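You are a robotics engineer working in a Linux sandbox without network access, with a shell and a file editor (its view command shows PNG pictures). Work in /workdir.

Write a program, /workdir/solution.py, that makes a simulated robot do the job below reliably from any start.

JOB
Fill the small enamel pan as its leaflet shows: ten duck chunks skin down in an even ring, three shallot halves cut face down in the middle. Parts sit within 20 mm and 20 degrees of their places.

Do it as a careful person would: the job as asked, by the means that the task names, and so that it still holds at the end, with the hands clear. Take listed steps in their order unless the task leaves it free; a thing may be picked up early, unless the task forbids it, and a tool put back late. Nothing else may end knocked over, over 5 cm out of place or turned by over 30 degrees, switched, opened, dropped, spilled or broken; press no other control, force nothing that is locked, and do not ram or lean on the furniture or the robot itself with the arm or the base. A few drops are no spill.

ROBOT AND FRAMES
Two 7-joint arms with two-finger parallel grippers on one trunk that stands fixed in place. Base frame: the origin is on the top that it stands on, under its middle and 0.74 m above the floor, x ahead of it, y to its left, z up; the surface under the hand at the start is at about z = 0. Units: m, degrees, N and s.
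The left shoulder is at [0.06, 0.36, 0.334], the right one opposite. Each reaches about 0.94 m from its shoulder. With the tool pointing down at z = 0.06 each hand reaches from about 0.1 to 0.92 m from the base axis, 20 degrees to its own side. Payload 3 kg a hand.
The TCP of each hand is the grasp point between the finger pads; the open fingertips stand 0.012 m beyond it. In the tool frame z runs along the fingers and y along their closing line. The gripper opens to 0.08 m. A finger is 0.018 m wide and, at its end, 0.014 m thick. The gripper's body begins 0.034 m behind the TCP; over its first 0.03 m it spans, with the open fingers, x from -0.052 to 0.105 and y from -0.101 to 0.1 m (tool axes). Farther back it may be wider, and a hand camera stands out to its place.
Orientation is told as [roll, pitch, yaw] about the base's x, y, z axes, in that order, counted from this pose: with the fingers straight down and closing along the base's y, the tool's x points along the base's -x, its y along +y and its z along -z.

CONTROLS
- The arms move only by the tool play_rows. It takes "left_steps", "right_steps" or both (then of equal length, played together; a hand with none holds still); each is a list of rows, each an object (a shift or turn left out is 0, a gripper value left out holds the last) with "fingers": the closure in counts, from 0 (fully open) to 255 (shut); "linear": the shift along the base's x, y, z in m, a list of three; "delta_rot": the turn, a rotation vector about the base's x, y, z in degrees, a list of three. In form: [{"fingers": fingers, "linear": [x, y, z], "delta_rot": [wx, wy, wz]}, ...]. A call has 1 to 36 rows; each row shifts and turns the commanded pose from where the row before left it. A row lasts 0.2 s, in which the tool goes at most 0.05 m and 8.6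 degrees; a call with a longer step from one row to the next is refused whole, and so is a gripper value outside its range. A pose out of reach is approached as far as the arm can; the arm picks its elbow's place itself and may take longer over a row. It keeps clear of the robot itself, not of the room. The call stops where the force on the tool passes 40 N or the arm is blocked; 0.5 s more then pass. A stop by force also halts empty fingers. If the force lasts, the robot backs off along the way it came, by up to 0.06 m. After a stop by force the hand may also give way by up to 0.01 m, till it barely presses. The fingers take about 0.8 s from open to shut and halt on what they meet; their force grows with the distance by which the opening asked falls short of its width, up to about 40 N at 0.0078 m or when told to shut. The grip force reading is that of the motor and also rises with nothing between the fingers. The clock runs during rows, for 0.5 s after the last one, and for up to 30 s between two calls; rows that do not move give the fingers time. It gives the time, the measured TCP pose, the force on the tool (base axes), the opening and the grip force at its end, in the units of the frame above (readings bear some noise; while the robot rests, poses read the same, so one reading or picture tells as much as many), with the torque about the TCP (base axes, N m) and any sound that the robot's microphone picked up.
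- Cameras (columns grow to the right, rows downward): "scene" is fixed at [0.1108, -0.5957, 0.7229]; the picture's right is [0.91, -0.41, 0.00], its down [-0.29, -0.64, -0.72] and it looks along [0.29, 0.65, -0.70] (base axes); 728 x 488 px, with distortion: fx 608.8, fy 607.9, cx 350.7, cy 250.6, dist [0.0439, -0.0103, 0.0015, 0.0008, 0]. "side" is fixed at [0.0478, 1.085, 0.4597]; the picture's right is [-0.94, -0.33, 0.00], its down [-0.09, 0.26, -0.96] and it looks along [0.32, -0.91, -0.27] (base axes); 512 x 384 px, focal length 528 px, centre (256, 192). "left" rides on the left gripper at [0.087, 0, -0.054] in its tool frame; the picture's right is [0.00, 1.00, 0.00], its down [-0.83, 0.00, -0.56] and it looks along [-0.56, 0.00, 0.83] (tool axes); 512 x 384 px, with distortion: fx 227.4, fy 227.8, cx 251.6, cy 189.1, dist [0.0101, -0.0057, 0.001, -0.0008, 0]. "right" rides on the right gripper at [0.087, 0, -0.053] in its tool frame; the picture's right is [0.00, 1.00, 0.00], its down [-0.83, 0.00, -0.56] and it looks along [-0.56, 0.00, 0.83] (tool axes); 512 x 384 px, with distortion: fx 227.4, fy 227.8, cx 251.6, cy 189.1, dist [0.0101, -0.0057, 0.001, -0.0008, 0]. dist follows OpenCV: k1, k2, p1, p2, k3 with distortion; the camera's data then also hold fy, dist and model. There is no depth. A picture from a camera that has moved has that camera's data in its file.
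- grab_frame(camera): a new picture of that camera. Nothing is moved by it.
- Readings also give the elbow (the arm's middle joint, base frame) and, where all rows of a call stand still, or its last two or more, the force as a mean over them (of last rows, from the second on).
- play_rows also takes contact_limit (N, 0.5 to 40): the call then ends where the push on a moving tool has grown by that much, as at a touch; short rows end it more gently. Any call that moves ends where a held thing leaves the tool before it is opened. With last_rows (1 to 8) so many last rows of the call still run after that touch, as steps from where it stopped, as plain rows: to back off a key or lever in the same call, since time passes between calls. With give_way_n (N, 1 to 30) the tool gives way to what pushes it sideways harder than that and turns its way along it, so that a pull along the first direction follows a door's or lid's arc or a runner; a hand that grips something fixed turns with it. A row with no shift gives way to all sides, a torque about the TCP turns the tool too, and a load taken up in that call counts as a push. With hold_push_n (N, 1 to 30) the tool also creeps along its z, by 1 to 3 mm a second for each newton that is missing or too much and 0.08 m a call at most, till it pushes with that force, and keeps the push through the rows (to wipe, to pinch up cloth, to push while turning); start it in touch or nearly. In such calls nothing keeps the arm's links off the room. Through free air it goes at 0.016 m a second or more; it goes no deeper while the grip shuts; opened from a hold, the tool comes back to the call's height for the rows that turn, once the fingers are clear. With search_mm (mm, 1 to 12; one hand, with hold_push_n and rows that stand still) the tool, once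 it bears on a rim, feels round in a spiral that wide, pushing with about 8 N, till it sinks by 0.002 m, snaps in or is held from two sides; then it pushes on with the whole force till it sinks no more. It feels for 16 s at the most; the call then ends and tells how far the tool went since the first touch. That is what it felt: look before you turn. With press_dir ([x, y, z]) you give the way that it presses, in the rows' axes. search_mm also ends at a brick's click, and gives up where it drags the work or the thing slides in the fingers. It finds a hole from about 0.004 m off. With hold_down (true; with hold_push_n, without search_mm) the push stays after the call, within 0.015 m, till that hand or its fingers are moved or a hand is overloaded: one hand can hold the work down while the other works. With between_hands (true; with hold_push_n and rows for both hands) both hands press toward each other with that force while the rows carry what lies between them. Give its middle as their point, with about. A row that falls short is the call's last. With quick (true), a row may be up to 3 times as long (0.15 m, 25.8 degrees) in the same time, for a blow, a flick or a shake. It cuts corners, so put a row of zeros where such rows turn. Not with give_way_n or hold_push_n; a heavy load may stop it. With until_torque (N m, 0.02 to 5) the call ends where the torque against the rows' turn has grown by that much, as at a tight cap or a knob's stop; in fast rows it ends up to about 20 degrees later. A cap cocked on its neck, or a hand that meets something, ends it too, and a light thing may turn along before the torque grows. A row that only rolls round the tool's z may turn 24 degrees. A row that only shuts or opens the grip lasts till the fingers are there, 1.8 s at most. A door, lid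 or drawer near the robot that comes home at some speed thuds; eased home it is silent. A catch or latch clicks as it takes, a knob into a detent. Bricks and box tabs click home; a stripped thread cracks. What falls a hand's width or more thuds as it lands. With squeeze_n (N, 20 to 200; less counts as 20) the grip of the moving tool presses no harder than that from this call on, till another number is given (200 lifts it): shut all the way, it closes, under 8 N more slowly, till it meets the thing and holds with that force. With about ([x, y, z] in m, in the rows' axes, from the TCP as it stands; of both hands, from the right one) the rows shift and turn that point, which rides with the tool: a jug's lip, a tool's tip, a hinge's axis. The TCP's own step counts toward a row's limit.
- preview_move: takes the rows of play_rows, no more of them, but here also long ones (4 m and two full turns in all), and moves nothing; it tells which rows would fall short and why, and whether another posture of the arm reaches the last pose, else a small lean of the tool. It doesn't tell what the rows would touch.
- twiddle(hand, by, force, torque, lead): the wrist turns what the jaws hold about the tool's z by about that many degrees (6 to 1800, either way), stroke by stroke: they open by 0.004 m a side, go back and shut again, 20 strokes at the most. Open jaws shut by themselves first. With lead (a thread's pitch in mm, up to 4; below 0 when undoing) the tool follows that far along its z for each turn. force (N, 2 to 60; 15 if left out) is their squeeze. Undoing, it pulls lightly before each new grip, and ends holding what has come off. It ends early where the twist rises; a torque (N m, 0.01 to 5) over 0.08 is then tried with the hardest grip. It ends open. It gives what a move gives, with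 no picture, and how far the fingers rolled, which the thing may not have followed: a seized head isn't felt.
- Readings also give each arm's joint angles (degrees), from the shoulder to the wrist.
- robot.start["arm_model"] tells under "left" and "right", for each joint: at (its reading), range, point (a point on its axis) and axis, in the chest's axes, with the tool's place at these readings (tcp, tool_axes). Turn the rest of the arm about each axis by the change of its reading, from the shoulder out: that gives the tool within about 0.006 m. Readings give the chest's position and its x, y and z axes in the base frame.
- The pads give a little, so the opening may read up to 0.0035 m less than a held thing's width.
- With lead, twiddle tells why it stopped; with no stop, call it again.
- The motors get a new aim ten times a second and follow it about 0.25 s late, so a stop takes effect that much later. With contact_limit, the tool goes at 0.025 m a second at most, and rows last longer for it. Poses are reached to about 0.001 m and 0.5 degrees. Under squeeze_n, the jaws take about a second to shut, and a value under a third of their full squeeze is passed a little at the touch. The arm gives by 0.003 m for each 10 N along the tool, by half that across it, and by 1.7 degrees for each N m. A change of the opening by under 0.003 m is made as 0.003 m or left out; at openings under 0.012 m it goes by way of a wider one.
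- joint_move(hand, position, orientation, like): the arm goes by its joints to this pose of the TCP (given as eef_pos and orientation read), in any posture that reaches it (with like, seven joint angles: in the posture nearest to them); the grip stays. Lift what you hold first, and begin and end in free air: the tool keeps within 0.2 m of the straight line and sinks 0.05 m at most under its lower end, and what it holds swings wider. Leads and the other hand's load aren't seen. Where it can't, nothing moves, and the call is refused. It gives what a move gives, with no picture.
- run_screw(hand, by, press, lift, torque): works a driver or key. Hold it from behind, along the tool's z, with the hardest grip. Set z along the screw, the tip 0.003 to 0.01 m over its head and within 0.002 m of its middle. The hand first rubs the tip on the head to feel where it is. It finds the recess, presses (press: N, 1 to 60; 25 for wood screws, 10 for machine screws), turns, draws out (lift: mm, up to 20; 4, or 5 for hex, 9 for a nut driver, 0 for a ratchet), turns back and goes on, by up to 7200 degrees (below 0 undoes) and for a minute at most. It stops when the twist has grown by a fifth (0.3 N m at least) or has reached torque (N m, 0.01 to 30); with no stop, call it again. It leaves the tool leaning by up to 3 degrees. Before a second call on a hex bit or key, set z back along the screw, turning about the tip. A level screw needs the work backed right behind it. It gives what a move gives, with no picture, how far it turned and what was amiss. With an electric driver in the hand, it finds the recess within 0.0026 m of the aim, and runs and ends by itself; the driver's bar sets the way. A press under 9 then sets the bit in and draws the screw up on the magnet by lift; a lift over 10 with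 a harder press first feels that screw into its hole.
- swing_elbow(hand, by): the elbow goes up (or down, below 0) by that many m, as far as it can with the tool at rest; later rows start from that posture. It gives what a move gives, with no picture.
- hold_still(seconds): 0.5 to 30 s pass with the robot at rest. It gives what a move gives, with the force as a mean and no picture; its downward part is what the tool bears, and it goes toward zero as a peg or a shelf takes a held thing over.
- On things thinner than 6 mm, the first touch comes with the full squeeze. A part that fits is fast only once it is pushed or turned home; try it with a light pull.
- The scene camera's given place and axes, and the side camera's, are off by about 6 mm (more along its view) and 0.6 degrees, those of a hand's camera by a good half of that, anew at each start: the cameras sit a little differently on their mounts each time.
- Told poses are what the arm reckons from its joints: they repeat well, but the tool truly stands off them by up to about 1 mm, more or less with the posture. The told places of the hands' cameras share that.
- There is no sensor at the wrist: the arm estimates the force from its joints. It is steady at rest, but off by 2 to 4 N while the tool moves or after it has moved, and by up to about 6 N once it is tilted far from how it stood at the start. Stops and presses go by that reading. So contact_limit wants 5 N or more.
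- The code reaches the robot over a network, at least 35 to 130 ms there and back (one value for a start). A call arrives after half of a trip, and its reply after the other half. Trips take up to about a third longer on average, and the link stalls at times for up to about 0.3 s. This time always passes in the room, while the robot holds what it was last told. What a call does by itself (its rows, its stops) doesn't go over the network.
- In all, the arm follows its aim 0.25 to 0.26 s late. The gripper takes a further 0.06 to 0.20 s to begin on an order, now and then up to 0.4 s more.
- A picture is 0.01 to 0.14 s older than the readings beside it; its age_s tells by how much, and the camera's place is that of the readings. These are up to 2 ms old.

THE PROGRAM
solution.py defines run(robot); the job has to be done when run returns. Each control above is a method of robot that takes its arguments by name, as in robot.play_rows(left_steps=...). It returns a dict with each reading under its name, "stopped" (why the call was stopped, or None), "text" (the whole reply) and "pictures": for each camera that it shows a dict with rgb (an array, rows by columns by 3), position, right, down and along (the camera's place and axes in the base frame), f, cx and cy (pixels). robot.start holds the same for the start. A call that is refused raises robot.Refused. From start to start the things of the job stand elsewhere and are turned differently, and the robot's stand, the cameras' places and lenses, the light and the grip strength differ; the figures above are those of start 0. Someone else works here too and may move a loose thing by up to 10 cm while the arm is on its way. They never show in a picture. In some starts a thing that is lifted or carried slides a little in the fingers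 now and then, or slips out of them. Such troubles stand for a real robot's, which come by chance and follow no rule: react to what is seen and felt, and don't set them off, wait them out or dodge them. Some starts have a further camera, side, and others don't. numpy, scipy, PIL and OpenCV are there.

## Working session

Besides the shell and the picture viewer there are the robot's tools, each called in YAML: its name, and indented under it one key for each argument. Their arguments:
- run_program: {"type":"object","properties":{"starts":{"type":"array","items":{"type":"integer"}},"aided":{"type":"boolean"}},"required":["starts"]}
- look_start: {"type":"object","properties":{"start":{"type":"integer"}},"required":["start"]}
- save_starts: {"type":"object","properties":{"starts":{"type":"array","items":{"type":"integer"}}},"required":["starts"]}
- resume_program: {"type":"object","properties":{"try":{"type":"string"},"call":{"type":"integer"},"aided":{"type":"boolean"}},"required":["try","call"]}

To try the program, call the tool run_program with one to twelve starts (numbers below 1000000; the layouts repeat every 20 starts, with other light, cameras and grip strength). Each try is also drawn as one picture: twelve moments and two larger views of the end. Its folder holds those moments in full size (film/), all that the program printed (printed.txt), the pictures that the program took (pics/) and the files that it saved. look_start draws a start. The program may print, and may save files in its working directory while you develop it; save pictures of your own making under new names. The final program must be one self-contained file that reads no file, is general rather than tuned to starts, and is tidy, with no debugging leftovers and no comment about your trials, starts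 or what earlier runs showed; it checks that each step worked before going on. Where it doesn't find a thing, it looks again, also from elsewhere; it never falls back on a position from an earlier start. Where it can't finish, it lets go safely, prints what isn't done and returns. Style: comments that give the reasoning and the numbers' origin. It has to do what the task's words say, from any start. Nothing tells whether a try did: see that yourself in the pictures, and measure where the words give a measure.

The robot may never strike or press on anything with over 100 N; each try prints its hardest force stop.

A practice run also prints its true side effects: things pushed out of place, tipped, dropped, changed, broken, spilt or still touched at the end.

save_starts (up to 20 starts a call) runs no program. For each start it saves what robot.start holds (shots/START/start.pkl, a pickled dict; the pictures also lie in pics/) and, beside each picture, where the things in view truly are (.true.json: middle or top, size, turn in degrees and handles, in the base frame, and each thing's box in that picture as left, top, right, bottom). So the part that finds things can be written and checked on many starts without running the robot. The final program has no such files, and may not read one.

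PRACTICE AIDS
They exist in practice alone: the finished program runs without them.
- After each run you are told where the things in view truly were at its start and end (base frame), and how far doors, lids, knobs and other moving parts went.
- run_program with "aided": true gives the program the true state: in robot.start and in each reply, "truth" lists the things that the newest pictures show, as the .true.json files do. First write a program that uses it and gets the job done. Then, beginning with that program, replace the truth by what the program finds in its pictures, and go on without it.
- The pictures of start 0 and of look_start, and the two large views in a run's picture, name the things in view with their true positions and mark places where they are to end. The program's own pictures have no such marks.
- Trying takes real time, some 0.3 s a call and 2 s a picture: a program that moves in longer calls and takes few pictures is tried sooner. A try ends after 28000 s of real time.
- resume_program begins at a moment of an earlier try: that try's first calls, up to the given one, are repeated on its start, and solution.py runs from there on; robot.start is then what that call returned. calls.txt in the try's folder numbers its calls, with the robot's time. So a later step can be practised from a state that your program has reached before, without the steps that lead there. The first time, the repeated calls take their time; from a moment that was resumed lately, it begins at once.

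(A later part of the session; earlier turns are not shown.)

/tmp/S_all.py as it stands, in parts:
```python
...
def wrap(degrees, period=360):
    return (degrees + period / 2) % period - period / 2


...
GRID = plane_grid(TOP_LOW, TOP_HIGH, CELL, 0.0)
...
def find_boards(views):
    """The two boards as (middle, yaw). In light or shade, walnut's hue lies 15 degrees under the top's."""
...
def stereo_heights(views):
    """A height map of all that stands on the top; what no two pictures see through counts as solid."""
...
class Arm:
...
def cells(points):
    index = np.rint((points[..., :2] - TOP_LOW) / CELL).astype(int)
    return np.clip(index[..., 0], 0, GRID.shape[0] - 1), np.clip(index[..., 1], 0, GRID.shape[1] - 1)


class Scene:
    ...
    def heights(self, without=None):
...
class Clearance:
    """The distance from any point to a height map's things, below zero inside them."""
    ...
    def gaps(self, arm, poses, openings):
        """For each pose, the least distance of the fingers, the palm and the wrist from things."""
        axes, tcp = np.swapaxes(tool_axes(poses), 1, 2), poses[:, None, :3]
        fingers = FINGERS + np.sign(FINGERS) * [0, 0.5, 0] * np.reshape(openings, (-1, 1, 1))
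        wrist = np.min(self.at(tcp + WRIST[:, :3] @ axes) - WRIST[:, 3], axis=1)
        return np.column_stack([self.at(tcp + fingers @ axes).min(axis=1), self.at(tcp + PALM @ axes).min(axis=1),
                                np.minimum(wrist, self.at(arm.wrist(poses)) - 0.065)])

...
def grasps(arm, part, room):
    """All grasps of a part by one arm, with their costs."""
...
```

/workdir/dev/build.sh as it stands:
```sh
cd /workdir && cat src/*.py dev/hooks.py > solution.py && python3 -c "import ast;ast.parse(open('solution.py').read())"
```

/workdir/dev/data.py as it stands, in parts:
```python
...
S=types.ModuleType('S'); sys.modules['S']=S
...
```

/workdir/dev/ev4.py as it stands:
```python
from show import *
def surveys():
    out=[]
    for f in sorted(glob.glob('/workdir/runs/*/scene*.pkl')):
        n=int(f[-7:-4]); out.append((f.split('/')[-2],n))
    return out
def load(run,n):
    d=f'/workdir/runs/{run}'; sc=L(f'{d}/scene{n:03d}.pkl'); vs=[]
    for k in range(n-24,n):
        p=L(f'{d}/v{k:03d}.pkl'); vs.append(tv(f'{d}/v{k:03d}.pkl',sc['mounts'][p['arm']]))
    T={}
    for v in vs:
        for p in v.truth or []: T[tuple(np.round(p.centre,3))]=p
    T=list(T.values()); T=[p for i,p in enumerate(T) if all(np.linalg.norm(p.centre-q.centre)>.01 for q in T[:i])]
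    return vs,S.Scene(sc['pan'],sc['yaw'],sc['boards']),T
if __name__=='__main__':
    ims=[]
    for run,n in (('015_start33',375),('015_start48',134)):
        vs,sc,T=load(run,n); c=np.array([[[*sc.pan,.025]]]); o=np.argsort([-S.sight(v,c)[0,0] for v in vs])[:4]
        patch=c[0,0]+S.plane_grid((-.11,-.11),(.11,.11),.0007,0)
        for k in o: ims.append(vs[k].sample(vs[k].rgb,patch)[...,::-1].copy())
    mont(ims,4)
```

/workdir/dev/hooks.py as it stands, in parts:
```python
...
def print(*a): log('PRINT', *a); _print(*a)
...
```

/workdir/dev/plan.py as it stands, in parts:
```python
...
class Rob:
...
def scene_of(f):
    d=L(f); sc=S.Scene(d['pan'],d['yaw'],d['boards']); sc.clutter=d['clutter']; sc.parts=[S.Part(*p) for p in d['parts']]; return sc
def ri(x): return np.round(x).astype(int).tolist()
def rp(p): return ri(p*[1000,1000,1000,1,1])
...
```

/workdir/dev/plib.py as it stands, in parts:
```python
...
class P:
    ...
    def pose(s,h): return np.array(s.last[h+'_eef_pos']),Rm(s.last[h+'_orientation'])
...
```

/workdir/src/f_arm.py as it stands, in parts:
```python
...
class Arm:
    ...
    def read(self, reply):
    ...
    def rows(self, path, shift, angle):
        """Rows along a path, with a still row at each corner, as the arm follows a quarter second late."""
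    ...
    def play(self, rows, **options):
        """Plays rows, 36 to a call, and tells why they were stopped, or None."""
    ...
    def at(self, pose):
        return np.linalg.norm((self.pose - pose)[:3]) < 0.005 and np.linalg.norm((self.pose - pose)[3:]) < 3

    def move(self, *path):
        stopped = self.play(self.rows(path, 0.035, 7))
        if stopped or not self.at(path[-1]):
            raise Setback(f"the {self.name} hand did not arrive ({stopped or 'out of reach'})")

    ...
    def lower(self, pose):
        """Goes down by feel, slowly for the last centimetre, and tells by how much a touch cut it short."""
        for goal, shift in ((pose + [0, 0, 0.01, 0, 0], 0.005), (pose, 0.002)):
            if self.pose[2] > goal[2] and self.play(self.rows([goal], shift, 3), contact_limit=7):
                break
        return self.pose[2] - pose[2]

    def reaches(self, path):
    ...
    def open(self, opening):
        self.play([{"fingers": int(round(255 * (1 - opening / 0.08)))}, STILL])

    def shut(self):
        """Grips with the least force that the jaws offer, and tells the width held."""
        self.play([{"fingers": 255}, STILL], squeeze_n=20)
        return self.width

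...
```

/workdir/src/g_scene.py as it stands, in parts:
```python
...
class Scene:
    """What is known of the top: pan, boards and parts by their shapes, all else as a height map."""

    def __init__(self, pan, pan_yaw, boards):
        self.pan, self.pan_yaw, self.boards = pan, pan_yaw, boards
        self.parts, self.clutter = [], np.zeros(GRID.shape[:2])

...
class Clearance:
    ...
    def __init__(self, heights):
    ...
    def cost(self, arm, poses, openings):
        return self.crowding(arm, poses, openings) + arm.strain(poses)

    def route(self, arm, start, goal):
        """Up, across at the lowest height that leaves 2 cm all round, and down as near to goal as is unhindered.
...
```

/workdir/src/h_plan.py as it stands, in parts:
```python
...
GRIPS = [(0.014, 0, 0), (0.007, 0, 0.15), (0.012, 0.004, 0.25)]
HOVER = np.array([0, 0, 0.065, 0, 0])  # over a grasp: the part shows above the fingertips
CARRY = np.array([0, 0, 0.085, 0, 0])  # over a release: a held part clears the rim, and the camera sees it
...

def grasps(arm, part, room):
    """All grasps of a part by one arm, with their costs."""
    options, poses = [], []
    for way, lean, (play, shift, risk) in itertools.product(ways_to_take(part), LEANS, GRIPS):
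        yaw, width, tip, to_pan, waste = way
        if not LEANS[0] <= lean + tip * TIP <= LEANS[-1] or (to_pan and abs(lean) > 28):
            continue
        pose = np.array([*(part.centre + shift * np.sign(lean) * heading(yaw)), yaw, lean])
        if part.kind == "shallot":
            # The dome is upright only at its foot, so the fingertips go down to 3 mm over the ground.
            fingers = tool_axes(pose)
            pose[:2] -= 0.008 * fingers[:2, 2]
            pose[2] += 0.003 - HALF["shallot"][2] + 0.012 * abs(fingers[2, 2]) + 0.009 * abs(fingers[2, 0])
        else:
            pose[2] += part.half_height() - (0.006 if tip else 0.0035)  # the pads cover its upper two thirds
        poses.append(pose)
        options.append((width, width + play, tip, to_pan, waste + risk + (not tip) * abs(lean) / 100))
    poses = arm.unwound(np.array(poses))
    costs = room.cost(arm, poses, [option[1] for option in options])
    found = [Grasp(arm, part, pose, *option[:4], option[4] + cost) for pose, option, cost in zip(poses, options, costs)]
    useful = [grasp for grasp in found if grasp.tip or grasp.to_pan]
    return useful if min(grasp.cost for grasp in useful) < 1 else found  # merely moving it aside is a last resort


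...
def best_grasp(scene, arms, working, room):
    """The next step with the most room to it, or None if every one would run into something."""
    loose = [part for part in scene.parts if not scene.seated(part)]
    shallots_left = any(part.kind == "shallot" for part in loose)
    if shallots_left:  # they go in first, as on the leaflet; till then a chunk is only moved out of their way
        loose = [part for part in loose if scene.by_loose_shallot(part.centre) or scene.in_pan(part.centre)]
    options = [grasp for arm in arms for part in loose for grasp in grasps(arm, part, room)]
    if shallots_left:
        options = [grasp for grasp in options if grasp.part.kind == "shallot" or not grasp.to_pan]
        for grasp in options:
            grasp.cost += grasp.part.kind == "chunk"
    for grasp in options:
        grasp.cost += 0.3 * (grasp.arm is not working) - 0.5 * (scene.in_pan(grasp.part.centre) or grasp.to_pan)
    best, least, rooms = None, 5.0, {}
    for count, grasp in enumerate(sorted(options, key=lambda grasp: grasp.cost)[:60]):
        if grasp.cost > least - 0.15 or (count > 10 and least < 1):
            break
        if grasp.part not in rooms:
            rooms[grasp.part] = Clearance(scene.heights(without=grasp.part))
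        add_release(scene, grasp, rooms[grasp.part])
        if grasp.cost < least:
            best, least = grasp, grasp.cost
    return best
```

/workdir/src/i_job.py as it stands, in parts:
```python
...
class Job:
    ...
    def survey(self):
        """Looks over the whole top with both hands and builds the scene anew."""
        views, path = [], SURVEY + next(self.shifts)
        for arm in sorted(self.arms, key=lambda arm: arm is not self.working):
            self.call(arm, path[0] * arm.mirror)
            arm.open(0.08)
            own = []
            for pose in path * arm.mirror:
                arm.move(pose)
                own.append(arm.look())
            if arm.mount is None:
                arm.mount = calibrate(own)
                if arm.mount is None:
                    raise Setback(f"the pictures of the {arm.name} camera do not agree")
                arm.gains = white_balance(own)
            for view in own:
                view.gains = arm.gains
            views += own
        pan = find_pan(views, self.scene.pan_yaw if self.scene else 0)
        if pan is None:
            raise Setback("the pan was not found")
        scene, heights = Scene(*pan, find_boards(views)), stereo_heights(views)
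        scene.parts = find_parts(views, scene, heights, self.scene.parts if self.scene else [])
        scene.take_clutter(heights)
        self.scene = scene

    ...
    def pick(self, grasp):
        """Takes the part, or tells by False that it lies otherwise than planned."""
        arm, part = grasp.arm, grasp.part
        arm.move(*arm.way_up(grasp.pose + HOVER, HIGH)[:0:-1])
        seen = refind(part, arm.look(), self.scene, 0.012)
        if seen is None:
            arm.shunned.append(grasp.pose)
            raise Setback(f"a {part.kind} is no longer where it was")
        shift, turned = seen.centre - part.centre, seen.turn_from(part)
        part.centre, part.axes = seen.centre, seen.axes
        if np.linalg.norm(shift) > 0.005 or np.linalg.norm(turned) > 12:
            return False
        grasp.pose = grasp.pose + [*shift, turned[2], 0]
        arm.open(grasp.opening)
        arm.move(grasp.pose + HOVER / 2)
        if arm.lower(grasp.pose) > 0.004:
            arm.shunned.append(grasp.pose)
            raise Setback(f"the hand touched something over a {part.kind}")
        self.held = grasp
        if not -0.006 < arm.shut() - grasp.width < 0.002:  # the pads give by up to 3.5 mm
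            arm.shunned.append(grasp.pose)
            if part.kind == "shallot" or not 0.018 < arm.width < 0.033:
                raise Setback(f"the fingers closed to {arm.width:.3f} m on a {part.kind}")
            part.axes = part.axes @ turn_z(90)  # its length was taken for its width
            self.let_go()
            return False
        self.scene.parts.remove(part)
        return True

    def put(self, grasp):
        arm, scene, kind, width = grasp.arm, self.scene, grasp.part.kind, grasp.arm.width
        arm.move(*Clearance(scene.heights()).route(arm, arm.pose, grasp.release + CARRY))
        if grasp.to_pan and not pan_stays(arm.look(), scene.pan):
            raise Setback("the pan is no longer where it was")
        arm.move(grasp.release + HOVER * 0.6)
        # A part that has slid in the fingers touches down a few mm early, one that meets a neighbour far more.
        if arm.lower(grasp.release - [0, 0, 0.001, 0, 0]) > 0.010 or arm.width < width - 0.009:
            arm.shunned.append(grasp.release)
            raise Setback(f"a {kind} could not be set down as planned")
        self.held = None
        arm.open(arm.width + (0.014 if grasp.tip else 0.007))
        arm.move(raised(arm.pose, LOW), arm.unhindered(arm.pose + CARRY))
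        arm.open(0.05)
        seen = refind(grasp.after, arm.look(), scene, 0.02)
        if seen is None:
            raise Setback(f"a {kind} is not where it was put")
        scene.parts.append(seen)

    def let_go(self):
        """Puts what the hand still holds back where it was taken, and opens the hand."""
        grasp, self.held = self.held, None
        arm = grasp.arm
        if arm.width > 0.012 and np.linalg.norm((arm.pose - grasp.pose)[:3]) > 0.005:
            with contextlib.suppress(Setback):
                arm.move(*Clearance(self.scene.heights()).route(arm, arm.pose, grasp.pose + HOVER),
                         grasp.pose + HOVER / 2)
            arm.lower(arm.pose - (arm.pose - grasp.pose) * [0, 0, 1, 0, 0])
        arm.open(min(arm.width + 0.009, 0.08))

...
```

View /workdir/runs/017_start57/film.png

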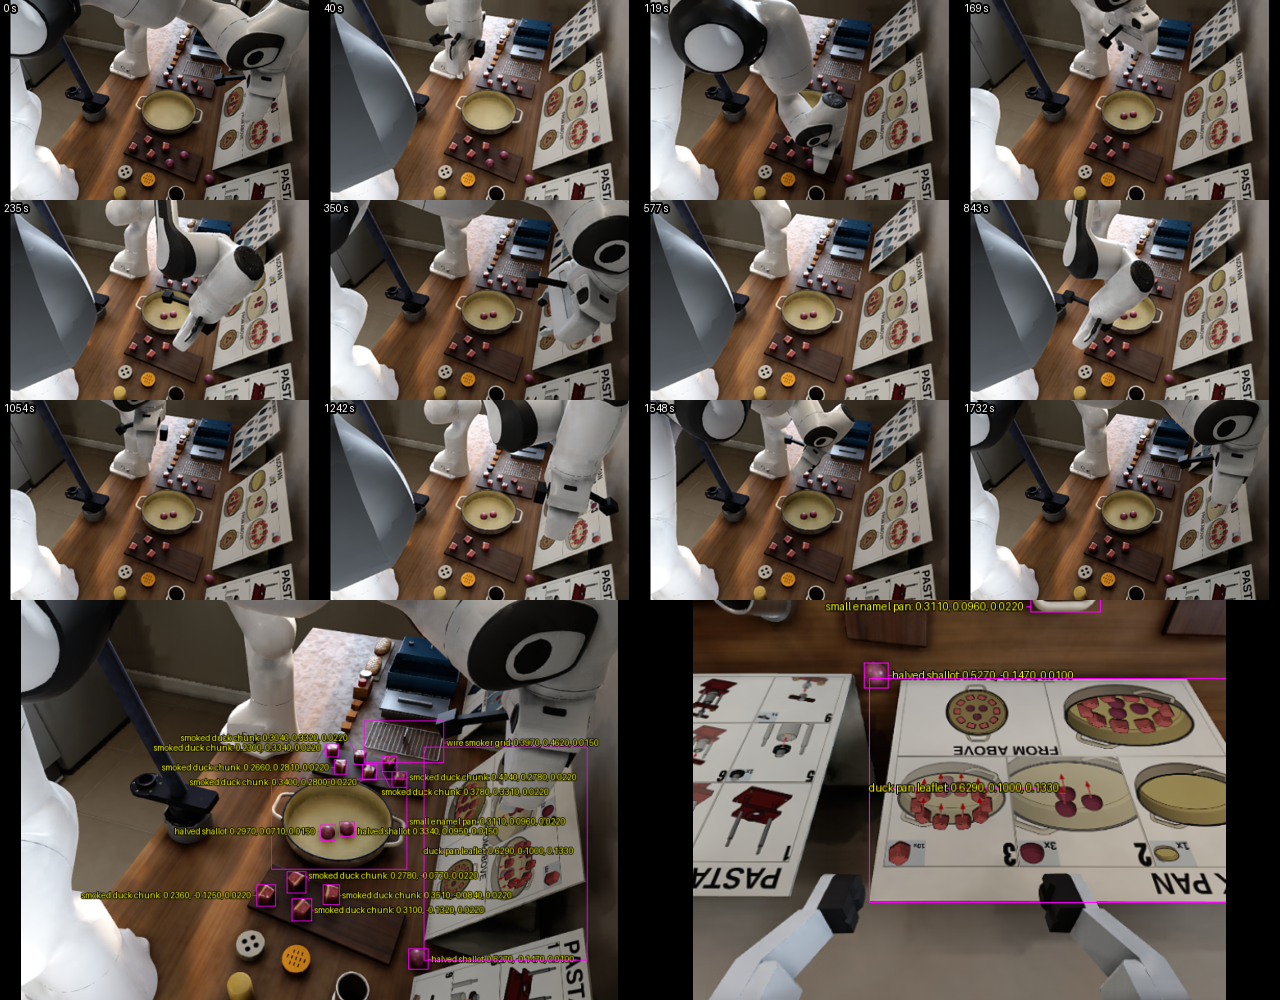

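```bash
cd /workdir/dev && cat > yawc.py <<'E'
from plan import *
for f in sys.argv[1:]:
    sc=scene_of(f); r=Rob(); arms=[S.Arm(r,'left'),S.Arm(r,'right')]; room=S.Clearance(sc.heights())
    p=max([p for p in sc.parts if p.kind=='shallot'],key=lambda p:p.centre[0]); G=[g for a in arms for g in S.grasps(a,p,room)]
    print(f,ri(p.centre*1000))
    for y in range(0,180,15):
        g=min([g for g in G if abs(S.wrap(g.pose[3]-y,180))<1],key=lambda g:g.cost)
        print(y,g.arm.name,f'{g.cost:.2f} {g.opening:.3f}',rp(g.pose),ri(room.gaps(g.arm,g.pose[None],g.opening)[0]*1000))
c=sc.clutter; np.set_printoptions(linewidth=250)
i0,j0=S.cells(np.array([0.52,-0.205]))
print('    ',np.round(S.GRID[0,j0:j0+60:2,1]*1000).astype(int))
for i in range(i0,i0+66,3): print(int(round(S.GRID[i,0,0]*1000)),' '.join('%3d'%x for x in np.round(c[i,j0:j0+60:2]*1000)))
E
python3 yawc.py ../runs/016_start37/scene024.pkl ../runs/013_start36/scene024.pkl ../runs/017_start57/scene055.pkl ../runs/017_start57/scene024.pkl
```

```text
../runs/016_start37/scene024.pkl [527, -146, 10]
0 left 2.33 0.040 [523, -146, 18, -180, 28] [-1, 9, 67]
15 left 4.14 0.040 [524, -147, 18, 15, -24] [-2, -2, 62]
30 left 19.93 0.045 [520, -150, 18, -150, 28] [-7, -19, 63]
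45 right 39.19 0.045 [531, -142, 17, 45, 12] [-4, -33, -39]
60 right 14.89 0.045 [529, -142, 16, 60, 4] [1, -19, -12]
75 right 9.75 0.040 [527, -147, 16, 75, -4] [2, -11, -18]
90 left 11.90 0.040 [527, -146, 15, -90, 0] [3, -18, -4]
105 left 12.37 0.040 [527, -145, 16, -75, -4] [2, -16, -13]
120 right 15.56 0.045 [530, -150, 16, -60, 8] [2, -18, -21]
135 right 38.30 0.040 [524, -143, 18, 135, 28] [-3, -39, 16]
150 left 12.79 0.045 [520, -142, 18, -210, 28] [-4, -15, 40]
165 left 3.45 0.040 [523, -145, 18, -195, 28] [-1, 0, 53]
../runs/013_start36/scene024.pkl [523, -147, 10]
0 left 0.88 0.045 [517, -147, 17, 0, -12] [1, 11, 40]
15 left 2.85 0.040 [519, -148, 18, 15, -28] [-1, 2, 66]
30 left 8.07 0.045 [516, -151, 18, -150, 28] [-4, -7, 58]
45 left 27.82 0.040 [522, -148, 17, -135, 12] [-6, -28, 6]
60 right 10.75 0.045 [525, -143, 16, 60, 4] [3, -15, -8]
75 left 5.43 0.040 [523, -147, 15, -105, 0] [3, -7, -5]
90 left 5.68 0.040 [523, -147, 15, -90, 0] [3, -9, 0]
105 left 6.12 0.040 [523, -148, 16, -75, 8] [2, -9, -2]
120 right 22.57 0.045 [526, -153, 17, -60, 20] [0, -19, -42]
135 right 24.40 0.045 [518, -142, 18, 135, 28] [-3, -28, 25]
150 left 6.60 0.040 [520, -145, 18, -210, 28] [-1, -8, 43]
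165 left 0.63 0.045 [517, -145, 17, -15, -16] [2, 6, 31]
../runs/017_start57/scene055.pkl [527, -146, 10]
0 left 0.47 0.045 [521, -146, 17, 0, -12] [3, 6, 48]
15 left 1.77 0.040 [523, -147, 18, 15, -28] [2, 0, 49]
30 left 10.87 0.045 [520, -150, 18, -150, 28] [-2, -15, 29]
45 right 38.42 0.045 [532, -141, 17, 45, 20] [-4, -29, -48]
60 right 13.75 0.045 [530, -141, 17, 60, 12] [1, -14, -26]
75 right 5.49 0.045 [528, -142, 16, 75, 4] [2, -8, 2]
90 left 3.12 0.047 [527, -146, 15, -90, 0] [3, -4, 2]
105 left 3.17 0.040 [527, -147, 16, -75, 4] [3, -5, 7]
120 right 11.67 0.045 [530, -150, 16, -60, 8] [1, -18, 4]
135 left 28.60 0.040 [527, -146, 16, -45, 4] [-2, -32, -7]
150 left 12.04 0.045 [520, -142, 18, -210, 28] [-4, -13, 43]
165 left 2.76 0.045 [520, -144, 18, -15, -24] [-2, 4, 50]
../runs/017_start57/scene024.pkl [527, -146, 10]
0 left 1.77 0.045 [521, -146, 17, 0, -12] [-1, 6, 37]
15 left 3.82 0.040 [524, -147, 18, -165, 24] [-2, -1, 54]
30 left 12.22 0.045 [520, -150, 18, -150, 28] [-6, -11, 56]
45 right 39.55 0.045 [531, -142, 16, 45, 8] [-8, -33, -24]
60 right 12.39 0.045 [529, -142, 16, 60, 4] [1, -15, -15]
75 right 3.91 0.040 [527, -145, 16, 75, 4] [3, -4, -5]
90 left 5.98 0.045 [527, -151, 16, -90, 8] [2, -6, -11]
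105 left 8.63 0.040 [527, -147, 16, -75, 4] [-1, -11, 0]
120 right 24.89 0.045 [530, -150, 16, -60, 8] [-3, -25, -21]
135 right 42.13 0.040 [524, -143, 18, 135, 28] [-5, -40, 14]
150 left 13.36 0.045 [520, -142, 18, -210, 28] [-4, -15, 37]
165 left 3.45 0.040 [523, -145, 18, -195, 28] [-1, 0, 51]
     [-204 -200 -196 -192 -188 -184 -180 -176 -172 -168 -164 -160 -156 -152 -148 -144 -140 -136 -132 -128 -124 -120 -116 -112 -108 -104 -100  -96  -92  -88]
520   0   0   0   0   0   0   0   0   0   0   0   0   0   0   0   0   0   0   0   0   0   0   0   0   0   0   0   0   0   0
526   0   0   0   0   0   0   0   0   0   0   0   0   0   0   0   0   0   0   0   0   0   0   0   0   0   0   0   0   0   0
532   0   0   0   0  16  16  16   0   0   0   0   0   0   0   0   0   0   0   0   0   0   0   0   0   0   0   0   0   0   0
538  19  28  34  31  28  28  28   0   0   0   0   0   0   0   0   0   0   0   0   0   0   0   0  16  16  16   0   0   0   0
544  70  70  52  37  37  37  37  37   0   0   0   0   0   0   0   0   0   0   0   0   0   0  28  28  28  28  28   0   0   0
550  73  73  25  28  49  55  49  49  37   0   0   0   0   0   0   0   0   0   0   0   0  37  37  37  37  37  37  49  58  70
556  85  73  73  58  58  67  58  58  46   0   0   0   0   0   0   0   0   0   0   0   0  37  49  49  49  49  49  58  70  85
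562  85  82  73  73  73  82  73  58   0   0   0   0   0   0   0   0   0  13  13  13   0   0  49  58  67  58  58  67 178 265
568  85  85  85  85  82  88  88  88   0   0   0   0   0   0   0   0   0   0  13   0   0   0  43  70  73  73  73 187 265 280
574 109  85  85  85 103 100 100  16   0   0   0   0   0   0   0   0   0   0   0   0   0   0   0  82  82  88  88 184 280 280
580 280 109 280 280 280 106  16   0   0   0   0   0   0   0   0   0   0   0  13   0   0   0  82  88  88  88 127 172 280 280
586 280 280 280 280 280   0   0   0   0   0   0   0   0   0  16  19  19  19  19  19   0   0  88  97  97 103 127 184 280 280
592 280 280 280 280 280   0   0   0   0   0  13  13   0  13  16  16  19  16  19  19  19   0  49 103 109 115 181 280 280 280
598 280 280 280 280 280   0   0   0   0   0  40  40   0   0   0  13   0   0  13  31  31  22  49 115 121 121 280 280 280 280
604 280 280 280 280 280   0   0   0   0  13  43  43  43   0   0   0   0   0   0  31  31  31 115 121 127 133 280 280 280 280
610 280 280 280 280  37   0   0   0   0  16  43  43  43  37  22   0   0 103 106  91  64  22   0 127 139 148 280 280 280 280
616 280 280 280 280  34   0   0   0   0  13  40  40  40  22  25  34 121 124 121 115  67  49   0  82 148 157 280 280 280 280
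622 280  37  37  37  34   0   0   0  13  13  28  28  28  19  22  31 124 124 124 118  61  58  58 148 163 280 280 280 280 280
628  28  31  34  34  16   0   0   0  13  28  28  28  22  19  19  25 121 124 127 121  67  61  67 172 175 280 280 280 280 280
634 280 280 280 280  16   0   0  13  16  31  40  31  16  13  13  16 127 160 160 127  67  67  76 175 181 280 280 280 280 280
640 280 280 280 280 280  19  16  28  37  40  40  40   0   0   0   0 151 154 154  79  73  73  97 280 280 280 280 280 280 280
646 280 280 280 280 280  31  37  37  37  37  37  37   0   0   0   0 145 148 145  76  73  73  76 280 280 280 280 280 280 280
```

```bash
cd /workdir && sed -n '/PLAN v78/,/PLAN v106/p' runs/017_start46/log.txt | cut -c1-200; awk '$2>=895 && $2<=930' runs/017_start46/calls.txt | cut -c1-200 | head -30; head -3 runs/017_start46/calls.txt; sed -n '/PLAN v37/,/PLAN v66/p' runs/017_start45/log.txt | cut -c1-420
```

```text
[896|620] PLAN v78 right chunk tip-1 pan0 cost 1.12 open 0.043 [189, 236, 28, 4, 40] [2, 13, 70] -> [276, 224, 33, 0, -24] [9, 25, 64] [0. 0.] elbow 0.50
[901|623]   see v78 OK chunk [-1, 1, 0] [0, 0, 0] m3.6 ERR [0, 1, 0] 2
[907|625]   lower -0.0007 [-0.4, -1.9, -1.5] 0.0425  [64, 48, 6, 95, 36, 62, 40]
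[909|626]   shut 0.0288 [64, 48, 6, 95, 36, 62, 40]
[916|631] PRINT Looking again: the right hand did not arrive (out of reach).
[926|637]   lower 0.0001 [-0.3, -1.1, -0.8] 0.0288  [49, 51, 24, 96, 20, 57, 49]
[934|640]   hop right [400, -370, 340, -20, 0] [-2, -38, 0, 153, 0, 65, 18] 
[968|661]   hop right [360, -580, 420, -30, 0] [-37, -34, 1, 138, 1, 76, -7] 
[971|662]   hop left [400, 370, 340, 20, 0] [-2, -38, 0, 153, 0, 66, 18] 
[999|747] SURVEY v103 [1.   1.02] [1.03 1.  ] [ 0.3324 -0.0073] 1.5000 13 {'chunk': 1} m [2.4, 2.3, 2.3, 2.6, 2.5, 2.4, 2.3, 2.3, 2.2, 2.1, 2.0, 1.9, 1.9] ['[0, 1, 0] 0', '[0, 1, 0] 0', '[0, 1, 0] 0',
[1035|759]   hop left [360, 580, 420, 30, 0] [-37, -34, 1, 138, 0, 76, -6] 
[1040|761]   hop right [246, 238, 340, 184, 0] [70, 13, 3, 100, -1, 67, -111] 
[1040|763] PLAN v103 right chunk tip1 pan0 cost 0.61 open 0.045 [186, 238, 28, 184, -16] [4, 27, 84] -> [187, 212, 30, 20, 48] [5, 8, 59] [0. 0.] elbow 0.47
[1045|765]   see v103 OK chunk [0, 1, 0] [0, 0, -4] m3.1 ERR [1, 1, 0] 5
[1053|768]   lower 0.0003 [-0.1, -0.6, -0.4] 0.0449  [47, 45, 29, 108, -9, 37, -103]
[1055|769]   shut 0.0293 [47, 45, 29, 108, -9, 37, -103]
[1071|778]   lower 0.0019 [-0.7, -0.1, 3.6] 0.0293  [55, 54, 16, 87, 21, 76, 36]
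[1075|781]   see v104 OK chunk [-2, 2, 0] [0, 0, 4] m3.7 ERR [1, 2, 0] 0
[1083|785]   hop right [187, 184, 340, 114, 0] [59, 2, 18, 115, -1, 63, -37] 
[1083|786] PLAN v105 right chunk tip0 pan1 cost -0.40 open 0.038 [187, 214, 32, 114, 0] [6, 30, 67] -> [288, 50, 28, 38, 0] [3, 17, 105] [0.01 0.  ] elbow 0.46
[1086|788]   see v105 OK chunk [0, -1, 0] [0, 0, 0] m1.9 ERR [1, 1, 0] 0
[1093|791]   lower -0.0003 [-0.9, -0.6, -0.2] 0.0384  [65, 36, 12, 117, -15, 28, -27]
[1095|791]   shut 0.0221 [65, 36, 12, 117, -15, 28, -27]
[1106|799]   lower 0.0009 [-1.7, -2.6, -0.1] 0.0221  [62, 25, -1, 141, 1, 14, 23]
[1110|802]   see v107 OK chunk [1, 1, 0] [0, 0, 4] m2.9 ERR [1, 1, 0] 4
[1110|802] PLAN none
[1116|803]   hop right [395, -290, 340, 0, 0] [12, -38, 0, 153, 0, 65, 11] 
[1150|819]   hop right [360, -580, 420, -30, 0] [-37, -34, 1, 138, 0, 76, -7] 
[1153|820]   hop left [395, 290, 340, 0, 0] [11, -38, 0, 153, 0, 65, 11] 
[1180|894] SURVEY v132 [1.   1.02] [1.03 1.  ] [ 0.3323 -0.0074] 1.5000 13 {} m [2.4, 2.3, 2.3, 2.4, 2.2, 2.2, 2.1, 2.1, 2.1, 2.0, 1.9, 1.8, 1.7] ['[0, 1, 0] 0', '[0, 1, 0] 0', '[0, 1, 0] 0', '[-1, 0,
[1216|902]   hop left [598, 212, 340, 0, 0] [17, 2, -1, 115, 0, 63, 16] 
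[1220|903]   hop right [597, -241, 340, 0, 0] [8, 0, 4, 117, 0, 63, 13] 
468 896.5 s joint_move
469 896.6 s preview_move
470 901.3 s play_rows
471 901.4 s grab_frame
472 902.8 s play_rows
473 903.8 s play_rows
474 905.5 s play_rows
475 907.4 s play_rows
476 909.1 s play_rows
477 915.2 s play_rows
478 916.2 s play_rows
479 921.9 s play_rows
480 923.7 s play_rows
481 925.7 s play_rows
482 926.9 s play_rows
1 1.4 s play_rows
2 3.6 s joint_move
3 5.6 s play_rows
```

```bash
cd /workdir && grep -B6 -A16 "STOP" runs/017_start45/log.txt | cut -c1-520
```

```text
[274|267]   see v37 OK chunk [2, 0, 0] [0, 0, -2] m3.0 ERR [2, 0, 0] 2
[286|276]   hop right [363, -86, 340, 192, 0] [54, -25, -11, 143, -5, 62, -146] 
[286|276] PLAN v38 right chunk tip1 pan0 cost 0.29 open 0.045 [363, -86, 28, 192, -16] [4, 10, 75] -> [389, -121, 30, 120, 48] [5, 8, 43] [0. 0.] elbow 0.53
[290|278]   see v38 OK chunk [0, -1, 0] [0, 0, 0] m3.1 ERR [0, -1, 0] 0
[296|280]   lower -0.0001 [0.3, 0.4, 1.1] 0.0463  [53, 22, -11, 142, 23, 32, -171]
[298|281]   shut 0.0293 [53, 22, -11, 142, 23, 32, -171]
[304|284]    STOP right stopped in row 24 (right hand): the held thing left the tool; the commanded pose is now the measured one [390, -121, 115, 120, 3] [-0.8, 0.2, -0.8] 0.0166
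[304|284] PRINT Looking again: the right hand did not arrive (stopped in row 24 (right hand): the held thing left the tool; the commanded pose is now the measured one).
[314|288]   lower -0.0005 [-0.8, 0.6, -2.2] 0.0000  [50, 22, -8, 143, 21, 31, -169]
[324|291]   hop right [400, -370, 340, -20, 0] [-2, -38, 0, 153, 0, 65, 18] 
[358|306]   hop right [360, -580, 420, -30, 0] [-37, -34, 1, 138, 1, 76, -7] 
[361|307]   hop left [400, 370, 340, 20, 0] [-2, -38, 0, 153, 0, 65, 18] 
[388|382] SURVEY v63 [1.01 0.91] [1.01 0.92] [0.3562 0.0989] 2.0000 13 {'chunk': 9} m [2.1, 2.1, 2.0, 3.1, 3.1, 3.0, 2.8, 2.7, 2.7, 2.5, 2.3, 2.2, 1.8] ['[1, -1, 0] 0', '[0, -1, 0] 0', '[1, -1, 0] 0', '[1, -1, 0] 1', '[0, 0, 0] 1', '[0, 0, 0] 1', '[0, 0, 0] 1', '[0, -1, 0] 1', '[0, 0, 0] 3', '[1, 0, 0] 1', '[1, -1, 0] 3', '[0, -1, 0] 2', '[0, 0, 0] 2']
[427|392]   hop left [250, -134, 340, -186, 0] [59, -3, 10, 121, 1, 62, -118] 
[427|394] PLAN v63 left chunk tip1 pan0 cost 0.23 open 0.045 [250, -134, 28, -186, -12] [4, 23, 86] -> [247, -128, 30, -160, 52] [5, 13, 29] [0.   0.01] elbow 0.57
[431|396]   see v63 OK chunk [-1, 0, 0] [0, 0, -8] m2.9 ERR [-1, 0, 0] 9
[437|398]   lower -0.0000 [2.0, -0.4, -0.5] 0.0450  [58, 32, 10, 124, 8, 32, -135]
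[439|398]   shut 0.0297 [58, 32, 10, 124, 8, 32, -135]
[450|404]   lower 0.0018 [4.1, -2.3, 2.0] 0.0297 touch [102, 40, -20, 119, -50, 52, -33]
[454|406]   see v64 OK chunk [1, -1, 0] [0, 0, 6] m3.5 ERR [-1, 0, 0] 1
[463|410]   hop left [246, -129, 340, -244, 0] [79, -4, -9, 123, -1, 62, -174] 
[463|411] PLAN v65 left chunk tip0 pan1 cost -0.47 open 0.038 [246, -129, 32, -244, 0] [6, 30, 78] -> [359, 26, 28, -178, 0] [4, 17, 105] [0. 0.] elbow 0.53
[466|413]   see v65 OK chunk [-1, 1, 0] [0, 0, 2] m3.2 ERR [-2, 1, 0] 3
```

```bash
cd /workdir && python3 - <<'E'
def sub(f,a,b):
    s=open(f).read(); assert s.count(a)==1,(f,a,s.count(a)); open(f,'w').write(s.replace(a,b))
sub('src/g_scene.py','''    def __init__(self, pan, pan_yaw, boards):
        self.pan, self.pan_yaw, self.boards = pan, pan_yaw, boards
''','''    def __init__(self, pan, pan_yaw, boards, snags):
        self.pan, self.pan_yaw, self.boards = pan, pan_yaw, boards
        self.snags = snags  # grasp poses in which the hand met something that the pictures did not show
''')
sub('src/h_plan.py','def grasps(arm, part, room):','def grasps(scene, arm, part, room):')
sub('src/h_plan.py','for grasp in grasps(arm, part, room)]','for grasp in grasps(scene, arm, part, room)]')
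sub('src/h_plan.py','''    costs = room.cost(arm, poses, [option[1] for option in options])
''','''    costs = room.cost(arm, poses, [option[1] for option in options])
    for snag in scene.snags:  # whichever hand closes along the same line there is likely to meet it again
        costs += 2 * (np.linalg.norm((poses - snag)[:, :2], axis=1) < 0.02) * (np.abs(wrap(poses[:, 3] - snag[3], 180)) < 8)
''')
sub('src/h_plan.py','best, least, rooms = None, 5.0, {}','best, least, rooms = None, MOST_COST, {}')
sub('src/h_plan.py','''HOVER = np''','''MOST_COST = 8  # stereo draws things too wide, so a step that seems to cut 1 cm into them is still tried by feel
HOVER = np''')
sub('src/i_job.py','''        scene, heights = Scene(*pan, find_boards(views)), stereo_heights(views)
''','''        scene, heights = Scene(*pan, find_boards(views), self.scene.snags if self.scene else []), stereo_heights(views)
''')
sub('src/i_job.py','''        arm.move(grasp.pose + HOVER / 2)
        if arm.lower(grasp.pose) > 0.004:
            arm.shunned.append(grasp.pose)
''','''        if arm.lower(grasp.pose) > 0.004:
            arm.shunned.append(grasp.pose)
            self.scene.snags.append(grasp.pose)
''')
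sub('src/i_job.py','''        arm.move(grasp.release + HOVER * 0.6)
''','')
sub('src/i_job.py','''        if arm.width > 0.012 and np.linalg.norm((arm.pose - grasp.pose)[:3]) > 0.005:
            with contextlib.suppress(Setback):
                arm.move(*Clearance(self.scene.heights()).route(arm, arm.pose, grasp.pose + HOVER),
                         grasp.pose + HOVER / 2)
            arm.lower(arm.pose - (arm.pose - grasp.pose) * [0, 0, 1, 0, 0])
''','''        if arm.shut() > 0.012 and np.linalg.norm((arm.pose - grasp.pose)[:3]) > 0.005:
            with contextlib.suppress(Setback):
                arm.move(*Clearance(self.scene.heights()).route(arm, arm.pose, grasp.pose + HOVER),
                         grasp.pose + HOVER / 2)
            arm.lower(arm.pose - (arm.pose - grasp.pose) * [0, 0, 1, 0, 0])
''')
sub('src/f_arm.py','''        for goal, shift in ((pose + [0, 0, 0.01, 0, 0], 0.005), (pose, 0.002)):
            if self.pose[2] > goal[2] and self.play(self.rows([goal], shift, 3), contact_limit=7):
                break
''','''        # The force reading drifts by up to 4 N while the arm moves, and most while it still goes sideways.
        for above, shift, limit in ((0.036, 0.005, 10), (0.01, 0.005, 7), (0, 0.002, 7)):
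            goal = pose + [0, 0, above, 0, 0]
            if self.pose[2] > goal[2] and self.play(self.rows([goal], shift, 3), contact_limit=limit):
                break
''')
for f in ('dev/plan.py','dev/ev4.py'):
    s=open(f).read().replace("d['boards'])","d['boards'],[])").replace("sc['boards'])","sc['boards'],[])"); open(f,'w').write(s)
E
sed -i 's/S.grasps(a,p,room)/S.grasps(sc,a,p,room)/' dev/yawc.py; sh dev/build.sh; awk '$2>=150 && $2<=185' runs/017_start57/calls.txt
```

```text
87 151.9 s play_rows
88 156.2 s play_rows
89 156.3 s grab_frame
90 157.4 s play_rows
91 159.6 s play_rows
92 161.4 s play_rows
93 162.5 s play_rows
94 164.3 s play_rows
95 165.5 s play_rows
96 165.5 s grab_frame
97 169.3 s play_rows
98 171.7 s joint_move
99 171.8 s preview_move
100 176.5 s play_rows
101 176.6 s grab_frame
102 177.8 s play_rows
103 179.0 s play_rows
104 180.5 s play_rows
105 184.3 s play_rows
```

```bash
cd /workdir && python3 - <<'E'
def sub(f,a,b):
    s=open(f).read(); assert s.count(a)==1,(f,a,s.count(a)); open(f,'w').write(s.replace(a,b))
sub('src/f_arm.py','''        return self.pose[2] - pose[2]
''','''        return np.linalg.norm((self.pose - pose)[:3])
''')
E
sh dev/build.sh
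```

```text
(no output)
```

run_program:
  starts: [57,77,56,68,44]
  aided: true

```text
start 57: the program ran to its end; ended at 1548 s after 797 calls; force stops 0; side effects: none; picture: runs/018_start57/film.png
truly, at the start (base frame, m): small enamel pan middle [0.311, 0.096, 0.022], turned -90.0 degrees; smoked duck chunk middle [0.23, 0.334, 0.022], turned 97.0 degrees; smoked duck chunk middle [0.266, 0.281, 0.022], turned -82.0 degrees; smoked duck chunk middle [0.304, 0.332, 0.022], turned 89.0 degrees; smoked duck chunk middle [0.34, 0.28, 0.022], turned 83.0 degrees; smoked duck chunk middle [0.378, 0.331, 0.022], turned -104.0 degrees; smoked duck chunk middle [0.414, 0.278, 0.022], turned 86.0 degrees; smoked duck chunk middle [0.236, -0.125, 0.022], turned 82.0 degrees; smoked duck chunk middle [0.278, -0.077, 0.022], turned -108.0 degrees; smoked duck chunk middle [0.31, -0.132, 0.022], turned 72.0 degrees; smoked duck chunk middle [0.351, -0.084, 0.022], turned 98.0 degrees; halved shallot middle [0.383, -0.139, 0.02], turned 84.0 degrees; halved shallot middle [0.425, -0.091, 0.02], turned 134.0 degrees; halved shallot middle [0.527, -0.147, 0.01], turned 180.0 degrees; duck pan leaflet middle [0.629, 0.1, 0.133], turned -90.0 degrees; wire smoker grid middle [0.397, 0.462, 0.015], turned -90.0 degrees
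truly, at the end (base frame, m): small enamel pan middle [0.311, 0.096, 0.022], turned -90.0 degrees; smoked duck chunk middle [0.241, 0.073, 0.018], turned -71.0 degrees; smoked duck chunk middle [0.271, 0.036, 0.018], turned -35.0 degrees; smoked duck chunk middle [0.354, 0.154, 0.018], turned 145.0 degrees; smoked duck chunk middle [0.309, 0.167, 0.018], turned 1.0 degrees; smoked duck chunk middle [0.242, 0.117, 0.018], turned 72.0 degrees; smoked duck chunk middle [0.354, 0.038, 0.018], turned -144.0 degrees; smoked duck chunk middle [0.268, 0.153, 0.018], turned -143.0 degrees; smoked duck chunk middle [0.312, 0.022, 0.018], turned 1.0 degrees; smoked duck chunk middle [0.379, 0.119, 0.018], turned 108.0 degrees; smoked duck chunk middle [0.379, 0.074, 0.018], turned -108.0 degrees; halved shallot middle [0.299, 0.073, 0.015], turned 85.0 degrees; halved shallot middle [0.334, 0.095, 0.015], turned 135.0 degrees; halved shallot middle [0.3, 0.116, 0.015], turned -31.0 degrees; duck pan leaflet middle [0.629, 0.1, 0.133], turned -90.0 degrees; wire smoker grid middle [0.397, 0.462, 0.015], turned -90.0 degrees
Looking again: the hand touched something over a shallot.
Looking again: the hand touched something over a shallot.
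Looking again: the pan is no longer where it was.

start 77: the program ran to its end; ended at 1537 s after 768 calls; force stops 0; side effects: none; picture: runs/018_start77/film.png
truly, at the start (base frame, m): small enamel pan middle [0.311, 0.096, 0.022], turned -90.0 degrees; smoked duck chunk middle [0.23, 0.334, 0.022], turned 97.0 degrees; smoked duck chunk middle [0.266, 0.281, 0.022], turned -82.0 degrees; smoked duck chunk middle [0.304, 0.332, 0.022], turned 89.0 degrees; smoked duck chunk middle [0.34, 0.279, 0.022], turned 83.0 degrees; smoked duck chunk middle [0.378, 0.331, 0.022], turned -104.0 degrees; smoked duck chunk middle [0.414, 0.278, 0.022], turned 86.0 degrees; smoked duck chunk middle [0.236, -0.125, 0.022], turned 82.0 degrees; smoked duck chunk middle [0.278, -0.077, 0.022], turned -108.0 degrees; smoked duck chunk middle [0.31, -0.132, 0.022], turned 72.0 degrees; smoked duck chunk middle [0.351, -0.084, 0.022], turned 98.0 degrees; halved shallot middle [0.383, -0.139, 0.02], turned 84.0 degrees; halved shallot middle [0.425, -0.091, 0.02], turned 134.0 degrees; halved shallot middle [0.527, -0.147, 0.01], turned 180.0 degrees; duck pan leaflet middle [0.629, 0.1, 0.133], turned -90.0 degrees; narrow walnut board middle [0.341, 0.305, 0.005], turned -91.0 degrees
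truly, at the end (base frame, m): small enamel pan middle [0.311, 0.096, 0.022], turned -90.0 degrees; smoked duck chunk middle [0.38, 0.075, 0.018], turned -107.0 degrees; smoked duck chunk middle [0.354, 0.153, 0.018], turned -35.0 degrees; smoked duck chunk middle [0.379, 0.12, 0.018], turned 108.0 degrees; smoked duck chunk middle [0.353, 0.037, 0.018], turned 37.0 degrees; smoked duck chunk middle [0.242, 0.071, 0.018], turned -71.0 degrees; smoked duck chunk middle [0.268, 0.037, 0.018], turned 145.0 degrees; smoked duck chunk middle [0.24, 0.117, 0.018], turned -108.0 degrees; smoked duck chunk middle [0.314, 0.023, 0.018], turned 1.0 degrees; smoked duck chunk middle [0.269, 0.155, 0.018], turned 37.0 degrees; smoked duck chunk middle [0.312, 0.169, 0.018], turned 0.0 degrees; halved shallot middle [0.335, 0.097, 0.015], turned 85.0 degrees; halved shallot middle [0.298, 0.075, 0.015], turned 121.0 degrees; halved shallot middle [0.299, 0.115, 0.015], turned -145.0 degrees; duck pan leaflet middle [0.629, 0.1, 0.133], turned -90.0 degrees; narrow walnut board middle [0.341, 0.305, 0.005], turned -91.0 degrees
Looking again: the right hand did not arrive (stopped in row 9 (right hand): the held thing left the tool; the commanded pose is now the measured one).
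Looking again: the hand touched something over a shallot.
Looking again: the hand touched something over a shallot.

start 56: the program ran to its end; ended at 1353 s after 683 calls; force stops 0; side effects: none; picture: runs/018_start56/film.png
truly, at the start (base frame, m): small enamel pan middle [0.36, 0.1, 0.022], turned -90.0 degrees; smoked duck chunk middle [0.235, 0.318, 0.022], turned 102.0 degrees; smoked duck chunk middle [0.276, 0.269, 0.022], turned -78.0 degrees; smoked duck chunk middle [0.309, 0.323, 0.022], turned 94.0 degrees; smoked duck chunk middle [0.349, 0.274, 0.022], turned 88.0 degrees; smoked duck chunk middle [0.383, 0.328, 0.022], turned -99.0 degrees; smoked duck chunk middle [0.423, 0.278, 0.022], turned 91.0 degrees; smoked duck chunk middle [0.235, -0.125, 0.022], turned 85.0 degrees; smoked duck chunk middle [0.275, -0.074, 0.022], turned -105.0 degrees; smoked duck chunk middle [0.309, -0.128, 0.022], turned 75.0 degrees; smoked duck chunk middle [0.349, -0.077, 0.022], turned 102.0 degrees; halved shallot middle [0.383, -0.131, 0.02], turned 88.0 degrees; halved shallot middle [0.441, -0.077, 0.02], turned -95.0 degrees; halved shallot middle [0.524, -0.146, 0.01], turned 180.0 degrees; pasta press leaflet middle [0.619, -0.39, 0.133], turned -90.0 degrees; narrow walnut board middle [0.348, 0.3, 0.005], turned -86.0 degrees
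truly, at the end (base frame, m): small enamel pan middle [0.36, 0.1, 0.022], turned -90.0 degrees; smoked duck chunk middle [0.36, 0.173, 0.018], turned 180.0 degrees; smoked duck chunk middle [0.29, 0.122, 0.018], turned -107.0 degrees; smoked duck chunk middle [0.29, 0.077, 0.018], turned -72.0 degrees; smoked duck chunk middle [0.404, 0.157, 0.018], turned 144.0 degrees; smoked duck chunk middle [0.318, 0.161, 0.018], turned 36.0 degrees; smoked duck chunk middle [0.401, 0.041, 0.018], turned 36.0 degrees; smoked duck chunk middle [0.428, 0.122, 0.018], turned 107.0 degrees; smoked duck chunk middle [0.429, 0.079, 0.018], turned 72.0 degrees; smoked duck chunk middle [0.317, 0.042, 0.018], turned 144.0 degrees; smoked duck chunk middle [0.358, 0.027, 0.018], turned 180.0 degrees; halved shallot middle [0.348, 0.079, 0.015], turned 92.0 degrees; halved shallot middle [0.383, 0.1, 0.015], turned -95.0 degrees; halved shallot middle [0.345, 0.125, 0.015], turned 150.0 degrees; pasta press leaflet middle [0.619, -0.39, 0.133], turned -90.0 degrees; narrow walnut board middle [0.348, 0.3, 0.005], turned -86.0 degrees
Looking again: a shallot is no longer where it was.
Looking again: the hand touched something over a shallot.

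start 68: the program ran to its end; ended at 1141 s after 578 calls; force stops 0; side effects: none; picture: runs/018_start68/film.png
truly, at the start (base frame, m): small enamel pan middle [0.362, 0.105, 0.022], turned -89.0 degrees; smoked duck chunk middle [0.214, 0.332, 0.022], turned 98.0 degrees; smoked duck chunk middle [0.25, 0.279, 0.022], turned -82.0 degrees; smoked duck chunk middle [0.288, 0.331, 0.022], turned 90.0 degrees; smoked duck chunk middle [0.324, 0.278, 0.022], turned 83.0 degrees; smoked duck chunk middle [0.362, 0.33, 0.022], turned -103.0 degrees; smoked duck chunk middle [0.398, 0.277, 0.022], turned 86.0 degrees; smoked duck chunk middle [0.218, -0.138, 0.022], turned 86.0 degrees; smoked duck chunk middle [0.257, -0.088, 0.022], turned -104.0 degrees; smoked duck chunk middle [0.292, -0.141, 0.022], turned 76.0 degrees; smoked duck chunk middle [0.331, -0.09, 0.022], turned 102.0 degrees; halved shallot middle [0.366, -0.143, 0.02], turned 88.0 degrees; halved shallot middle [0.405, -0.092, 0.02], turned 138.0 degrees; halved shallot middle [0.44, -0.183, 0.016], turned 82.0 degrees; duck pan leaflet middle [0.631, 0.071, 0.133], turned -92.0 degrees; press barrel middle [0.435, -0.26, 0.038], turned -90.0 degrees
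truly, at the end (base frame, m): small enamel pan middle [0.362, 0.105, 0.022], turned -89.0 degrees; smoked duck chunk middle [0.293, 0.125, 0.018], turned 72.0 degrees; smoked duck chunk middle [0.294, 0.082, 0.018], turned -72.0 degrees; smoked duck chunk middle [0.405, 0.163, 0.018], turned -36.0 degrees; smoked duck chunk middle [0.361, 0.178, 0.018], turned 1.0 degrees; smoked duck chunk middle [0.431, 0.126, 0.018], turned -71.0 degrees; smoked duck chunk middle [0.364, 0.032, 0.018], turned -178.0 degrees; smoked duck chunk middle [0.432, 0.083, 0.018], turned -107.0 degrees; smoked duck chunk middle [0.319, 0.047, 0.018], turned 144.0 degrees; smoked duck chunk middle [0.32, 0.164, 0.018], turned 37.0 degrees; smoked duck chunk middle [0.406, 0.047, 0.018], turned 37.0 degrees; halved shallot middle [0.35, 0.125, 0.015], turned 149.0 degrees; halved shallot middle [0.387, 0.105, 0.015], turned 138.0 degrees; halved shallot middle [0.35, 0.085, 0.015], turned 81.0 degrees; duck pan leaflet middle [0.631, 0.071, 0.133], turned -92.0 degrees; wire smoker grid middle [0.397, 0.462, 0.015], turned -90.0 degrees

start 44: the program ran to its end; ended at 1147 s after 566 calls; force stops 0; side effects: none; picture: runs/018_start44/film.png
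truly, at the start (base frame, m): small enamel pan middle [0.362, -0.008, 0.022], turned -89.0 degrees; smoked duck chunk middle [0.175, 0.211, 0.022], turned 103.0 degrees; smoked duck chunk middle [0.216, 0.162, 0.022], turned -77.0 degrees; smoked duck chunk middle [0.249, 0.217, 0.022], turned 95.0 degrees; smoked duck chunk middle [0.29, 0.168, 0.022], turned 89.0 degrees; smoked duck chunk middle [0.322, 0.223, 0.022], turned -98.0 degrees; smoked duck chunk middle [0.364, 0.174, 0.022], turned 91.0 degrees; smoked duck chunk middle [0.249, -0.226, 0.022], turned 87.0 degrees; smoked duck chunk middle [0.286, -0.174, 0.022], turned -103.0 degrees; smoked duck chunk middle [0.323, -0.226, 0.022], turned 77.0 degrees; smoked duck chunk middle [0.36, -0.174, 0.022], turned 104.0 degrees; halved shallot middle [0.397, -0.226, 0.02], turned 90.0 degrees; halved shallot middle [0.434, -0.174, 0.02], turned 140.0 degrees; halved shallot middle [0.466, -0.295, 0.01], turned 90.0 degrees; pasta press leaflet middle [0.619, -0.49, 0.133], turned -90.0 degrees; press barrel middle [0.435, -0.36, 0.038], turned -90.0 degrees
truly, at the end (base frame, m): small enamel pan middle [0.362, -0.008, 0.022], turned -89.0 degrees; smoked duck chunk middle [0.294, -0.031, 0.018], turned -72.0 degrees; smoked duck chunk middle [0.432, -0.031, 0.018], turned -107.0 degrees; smoked duck chunk middle [0.318, 0.049, 0.018], turned -143.0 degrees; smoked duck chunk middle [0.406, 0.051, 0.018], turned -36.0 degrees; smoked duck chunk middle [0.432, 0.015, 0.018], turned -71.0 degrees; smoked duck chunk middle [0.293, 0.014, 0.018], turned 72.0 degrees; smoked duck chunk middle [0.405, -0.066, 0.018], turned -143.0 degrees; smoked duck chunk middle [0.321, -0.066, 0.018], turned -35.0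 degrees; smoked duck chunk middle [0.362, 0.065, 0.018], turned 1.0 degrees; smoked duck chunk middle [0.364, -0.08, 0.018], turned -179.0 degrees; halved shallot middle [0.35, -0.029, 0.015], turned 91.0 degrees; halved shallot middle [0.387, -0.008, 0.015], turned 140.0 degrees; halved shallot middle [0.351, 0.012, 0.015], turned 90.0 degrees; pasta press leaflet middle [0.619, -0.49, 0.133], turned -90.0 degrees; duck pan leaflet middle [0.629, 0.0, 0.133], turned -90.0 degrees
```

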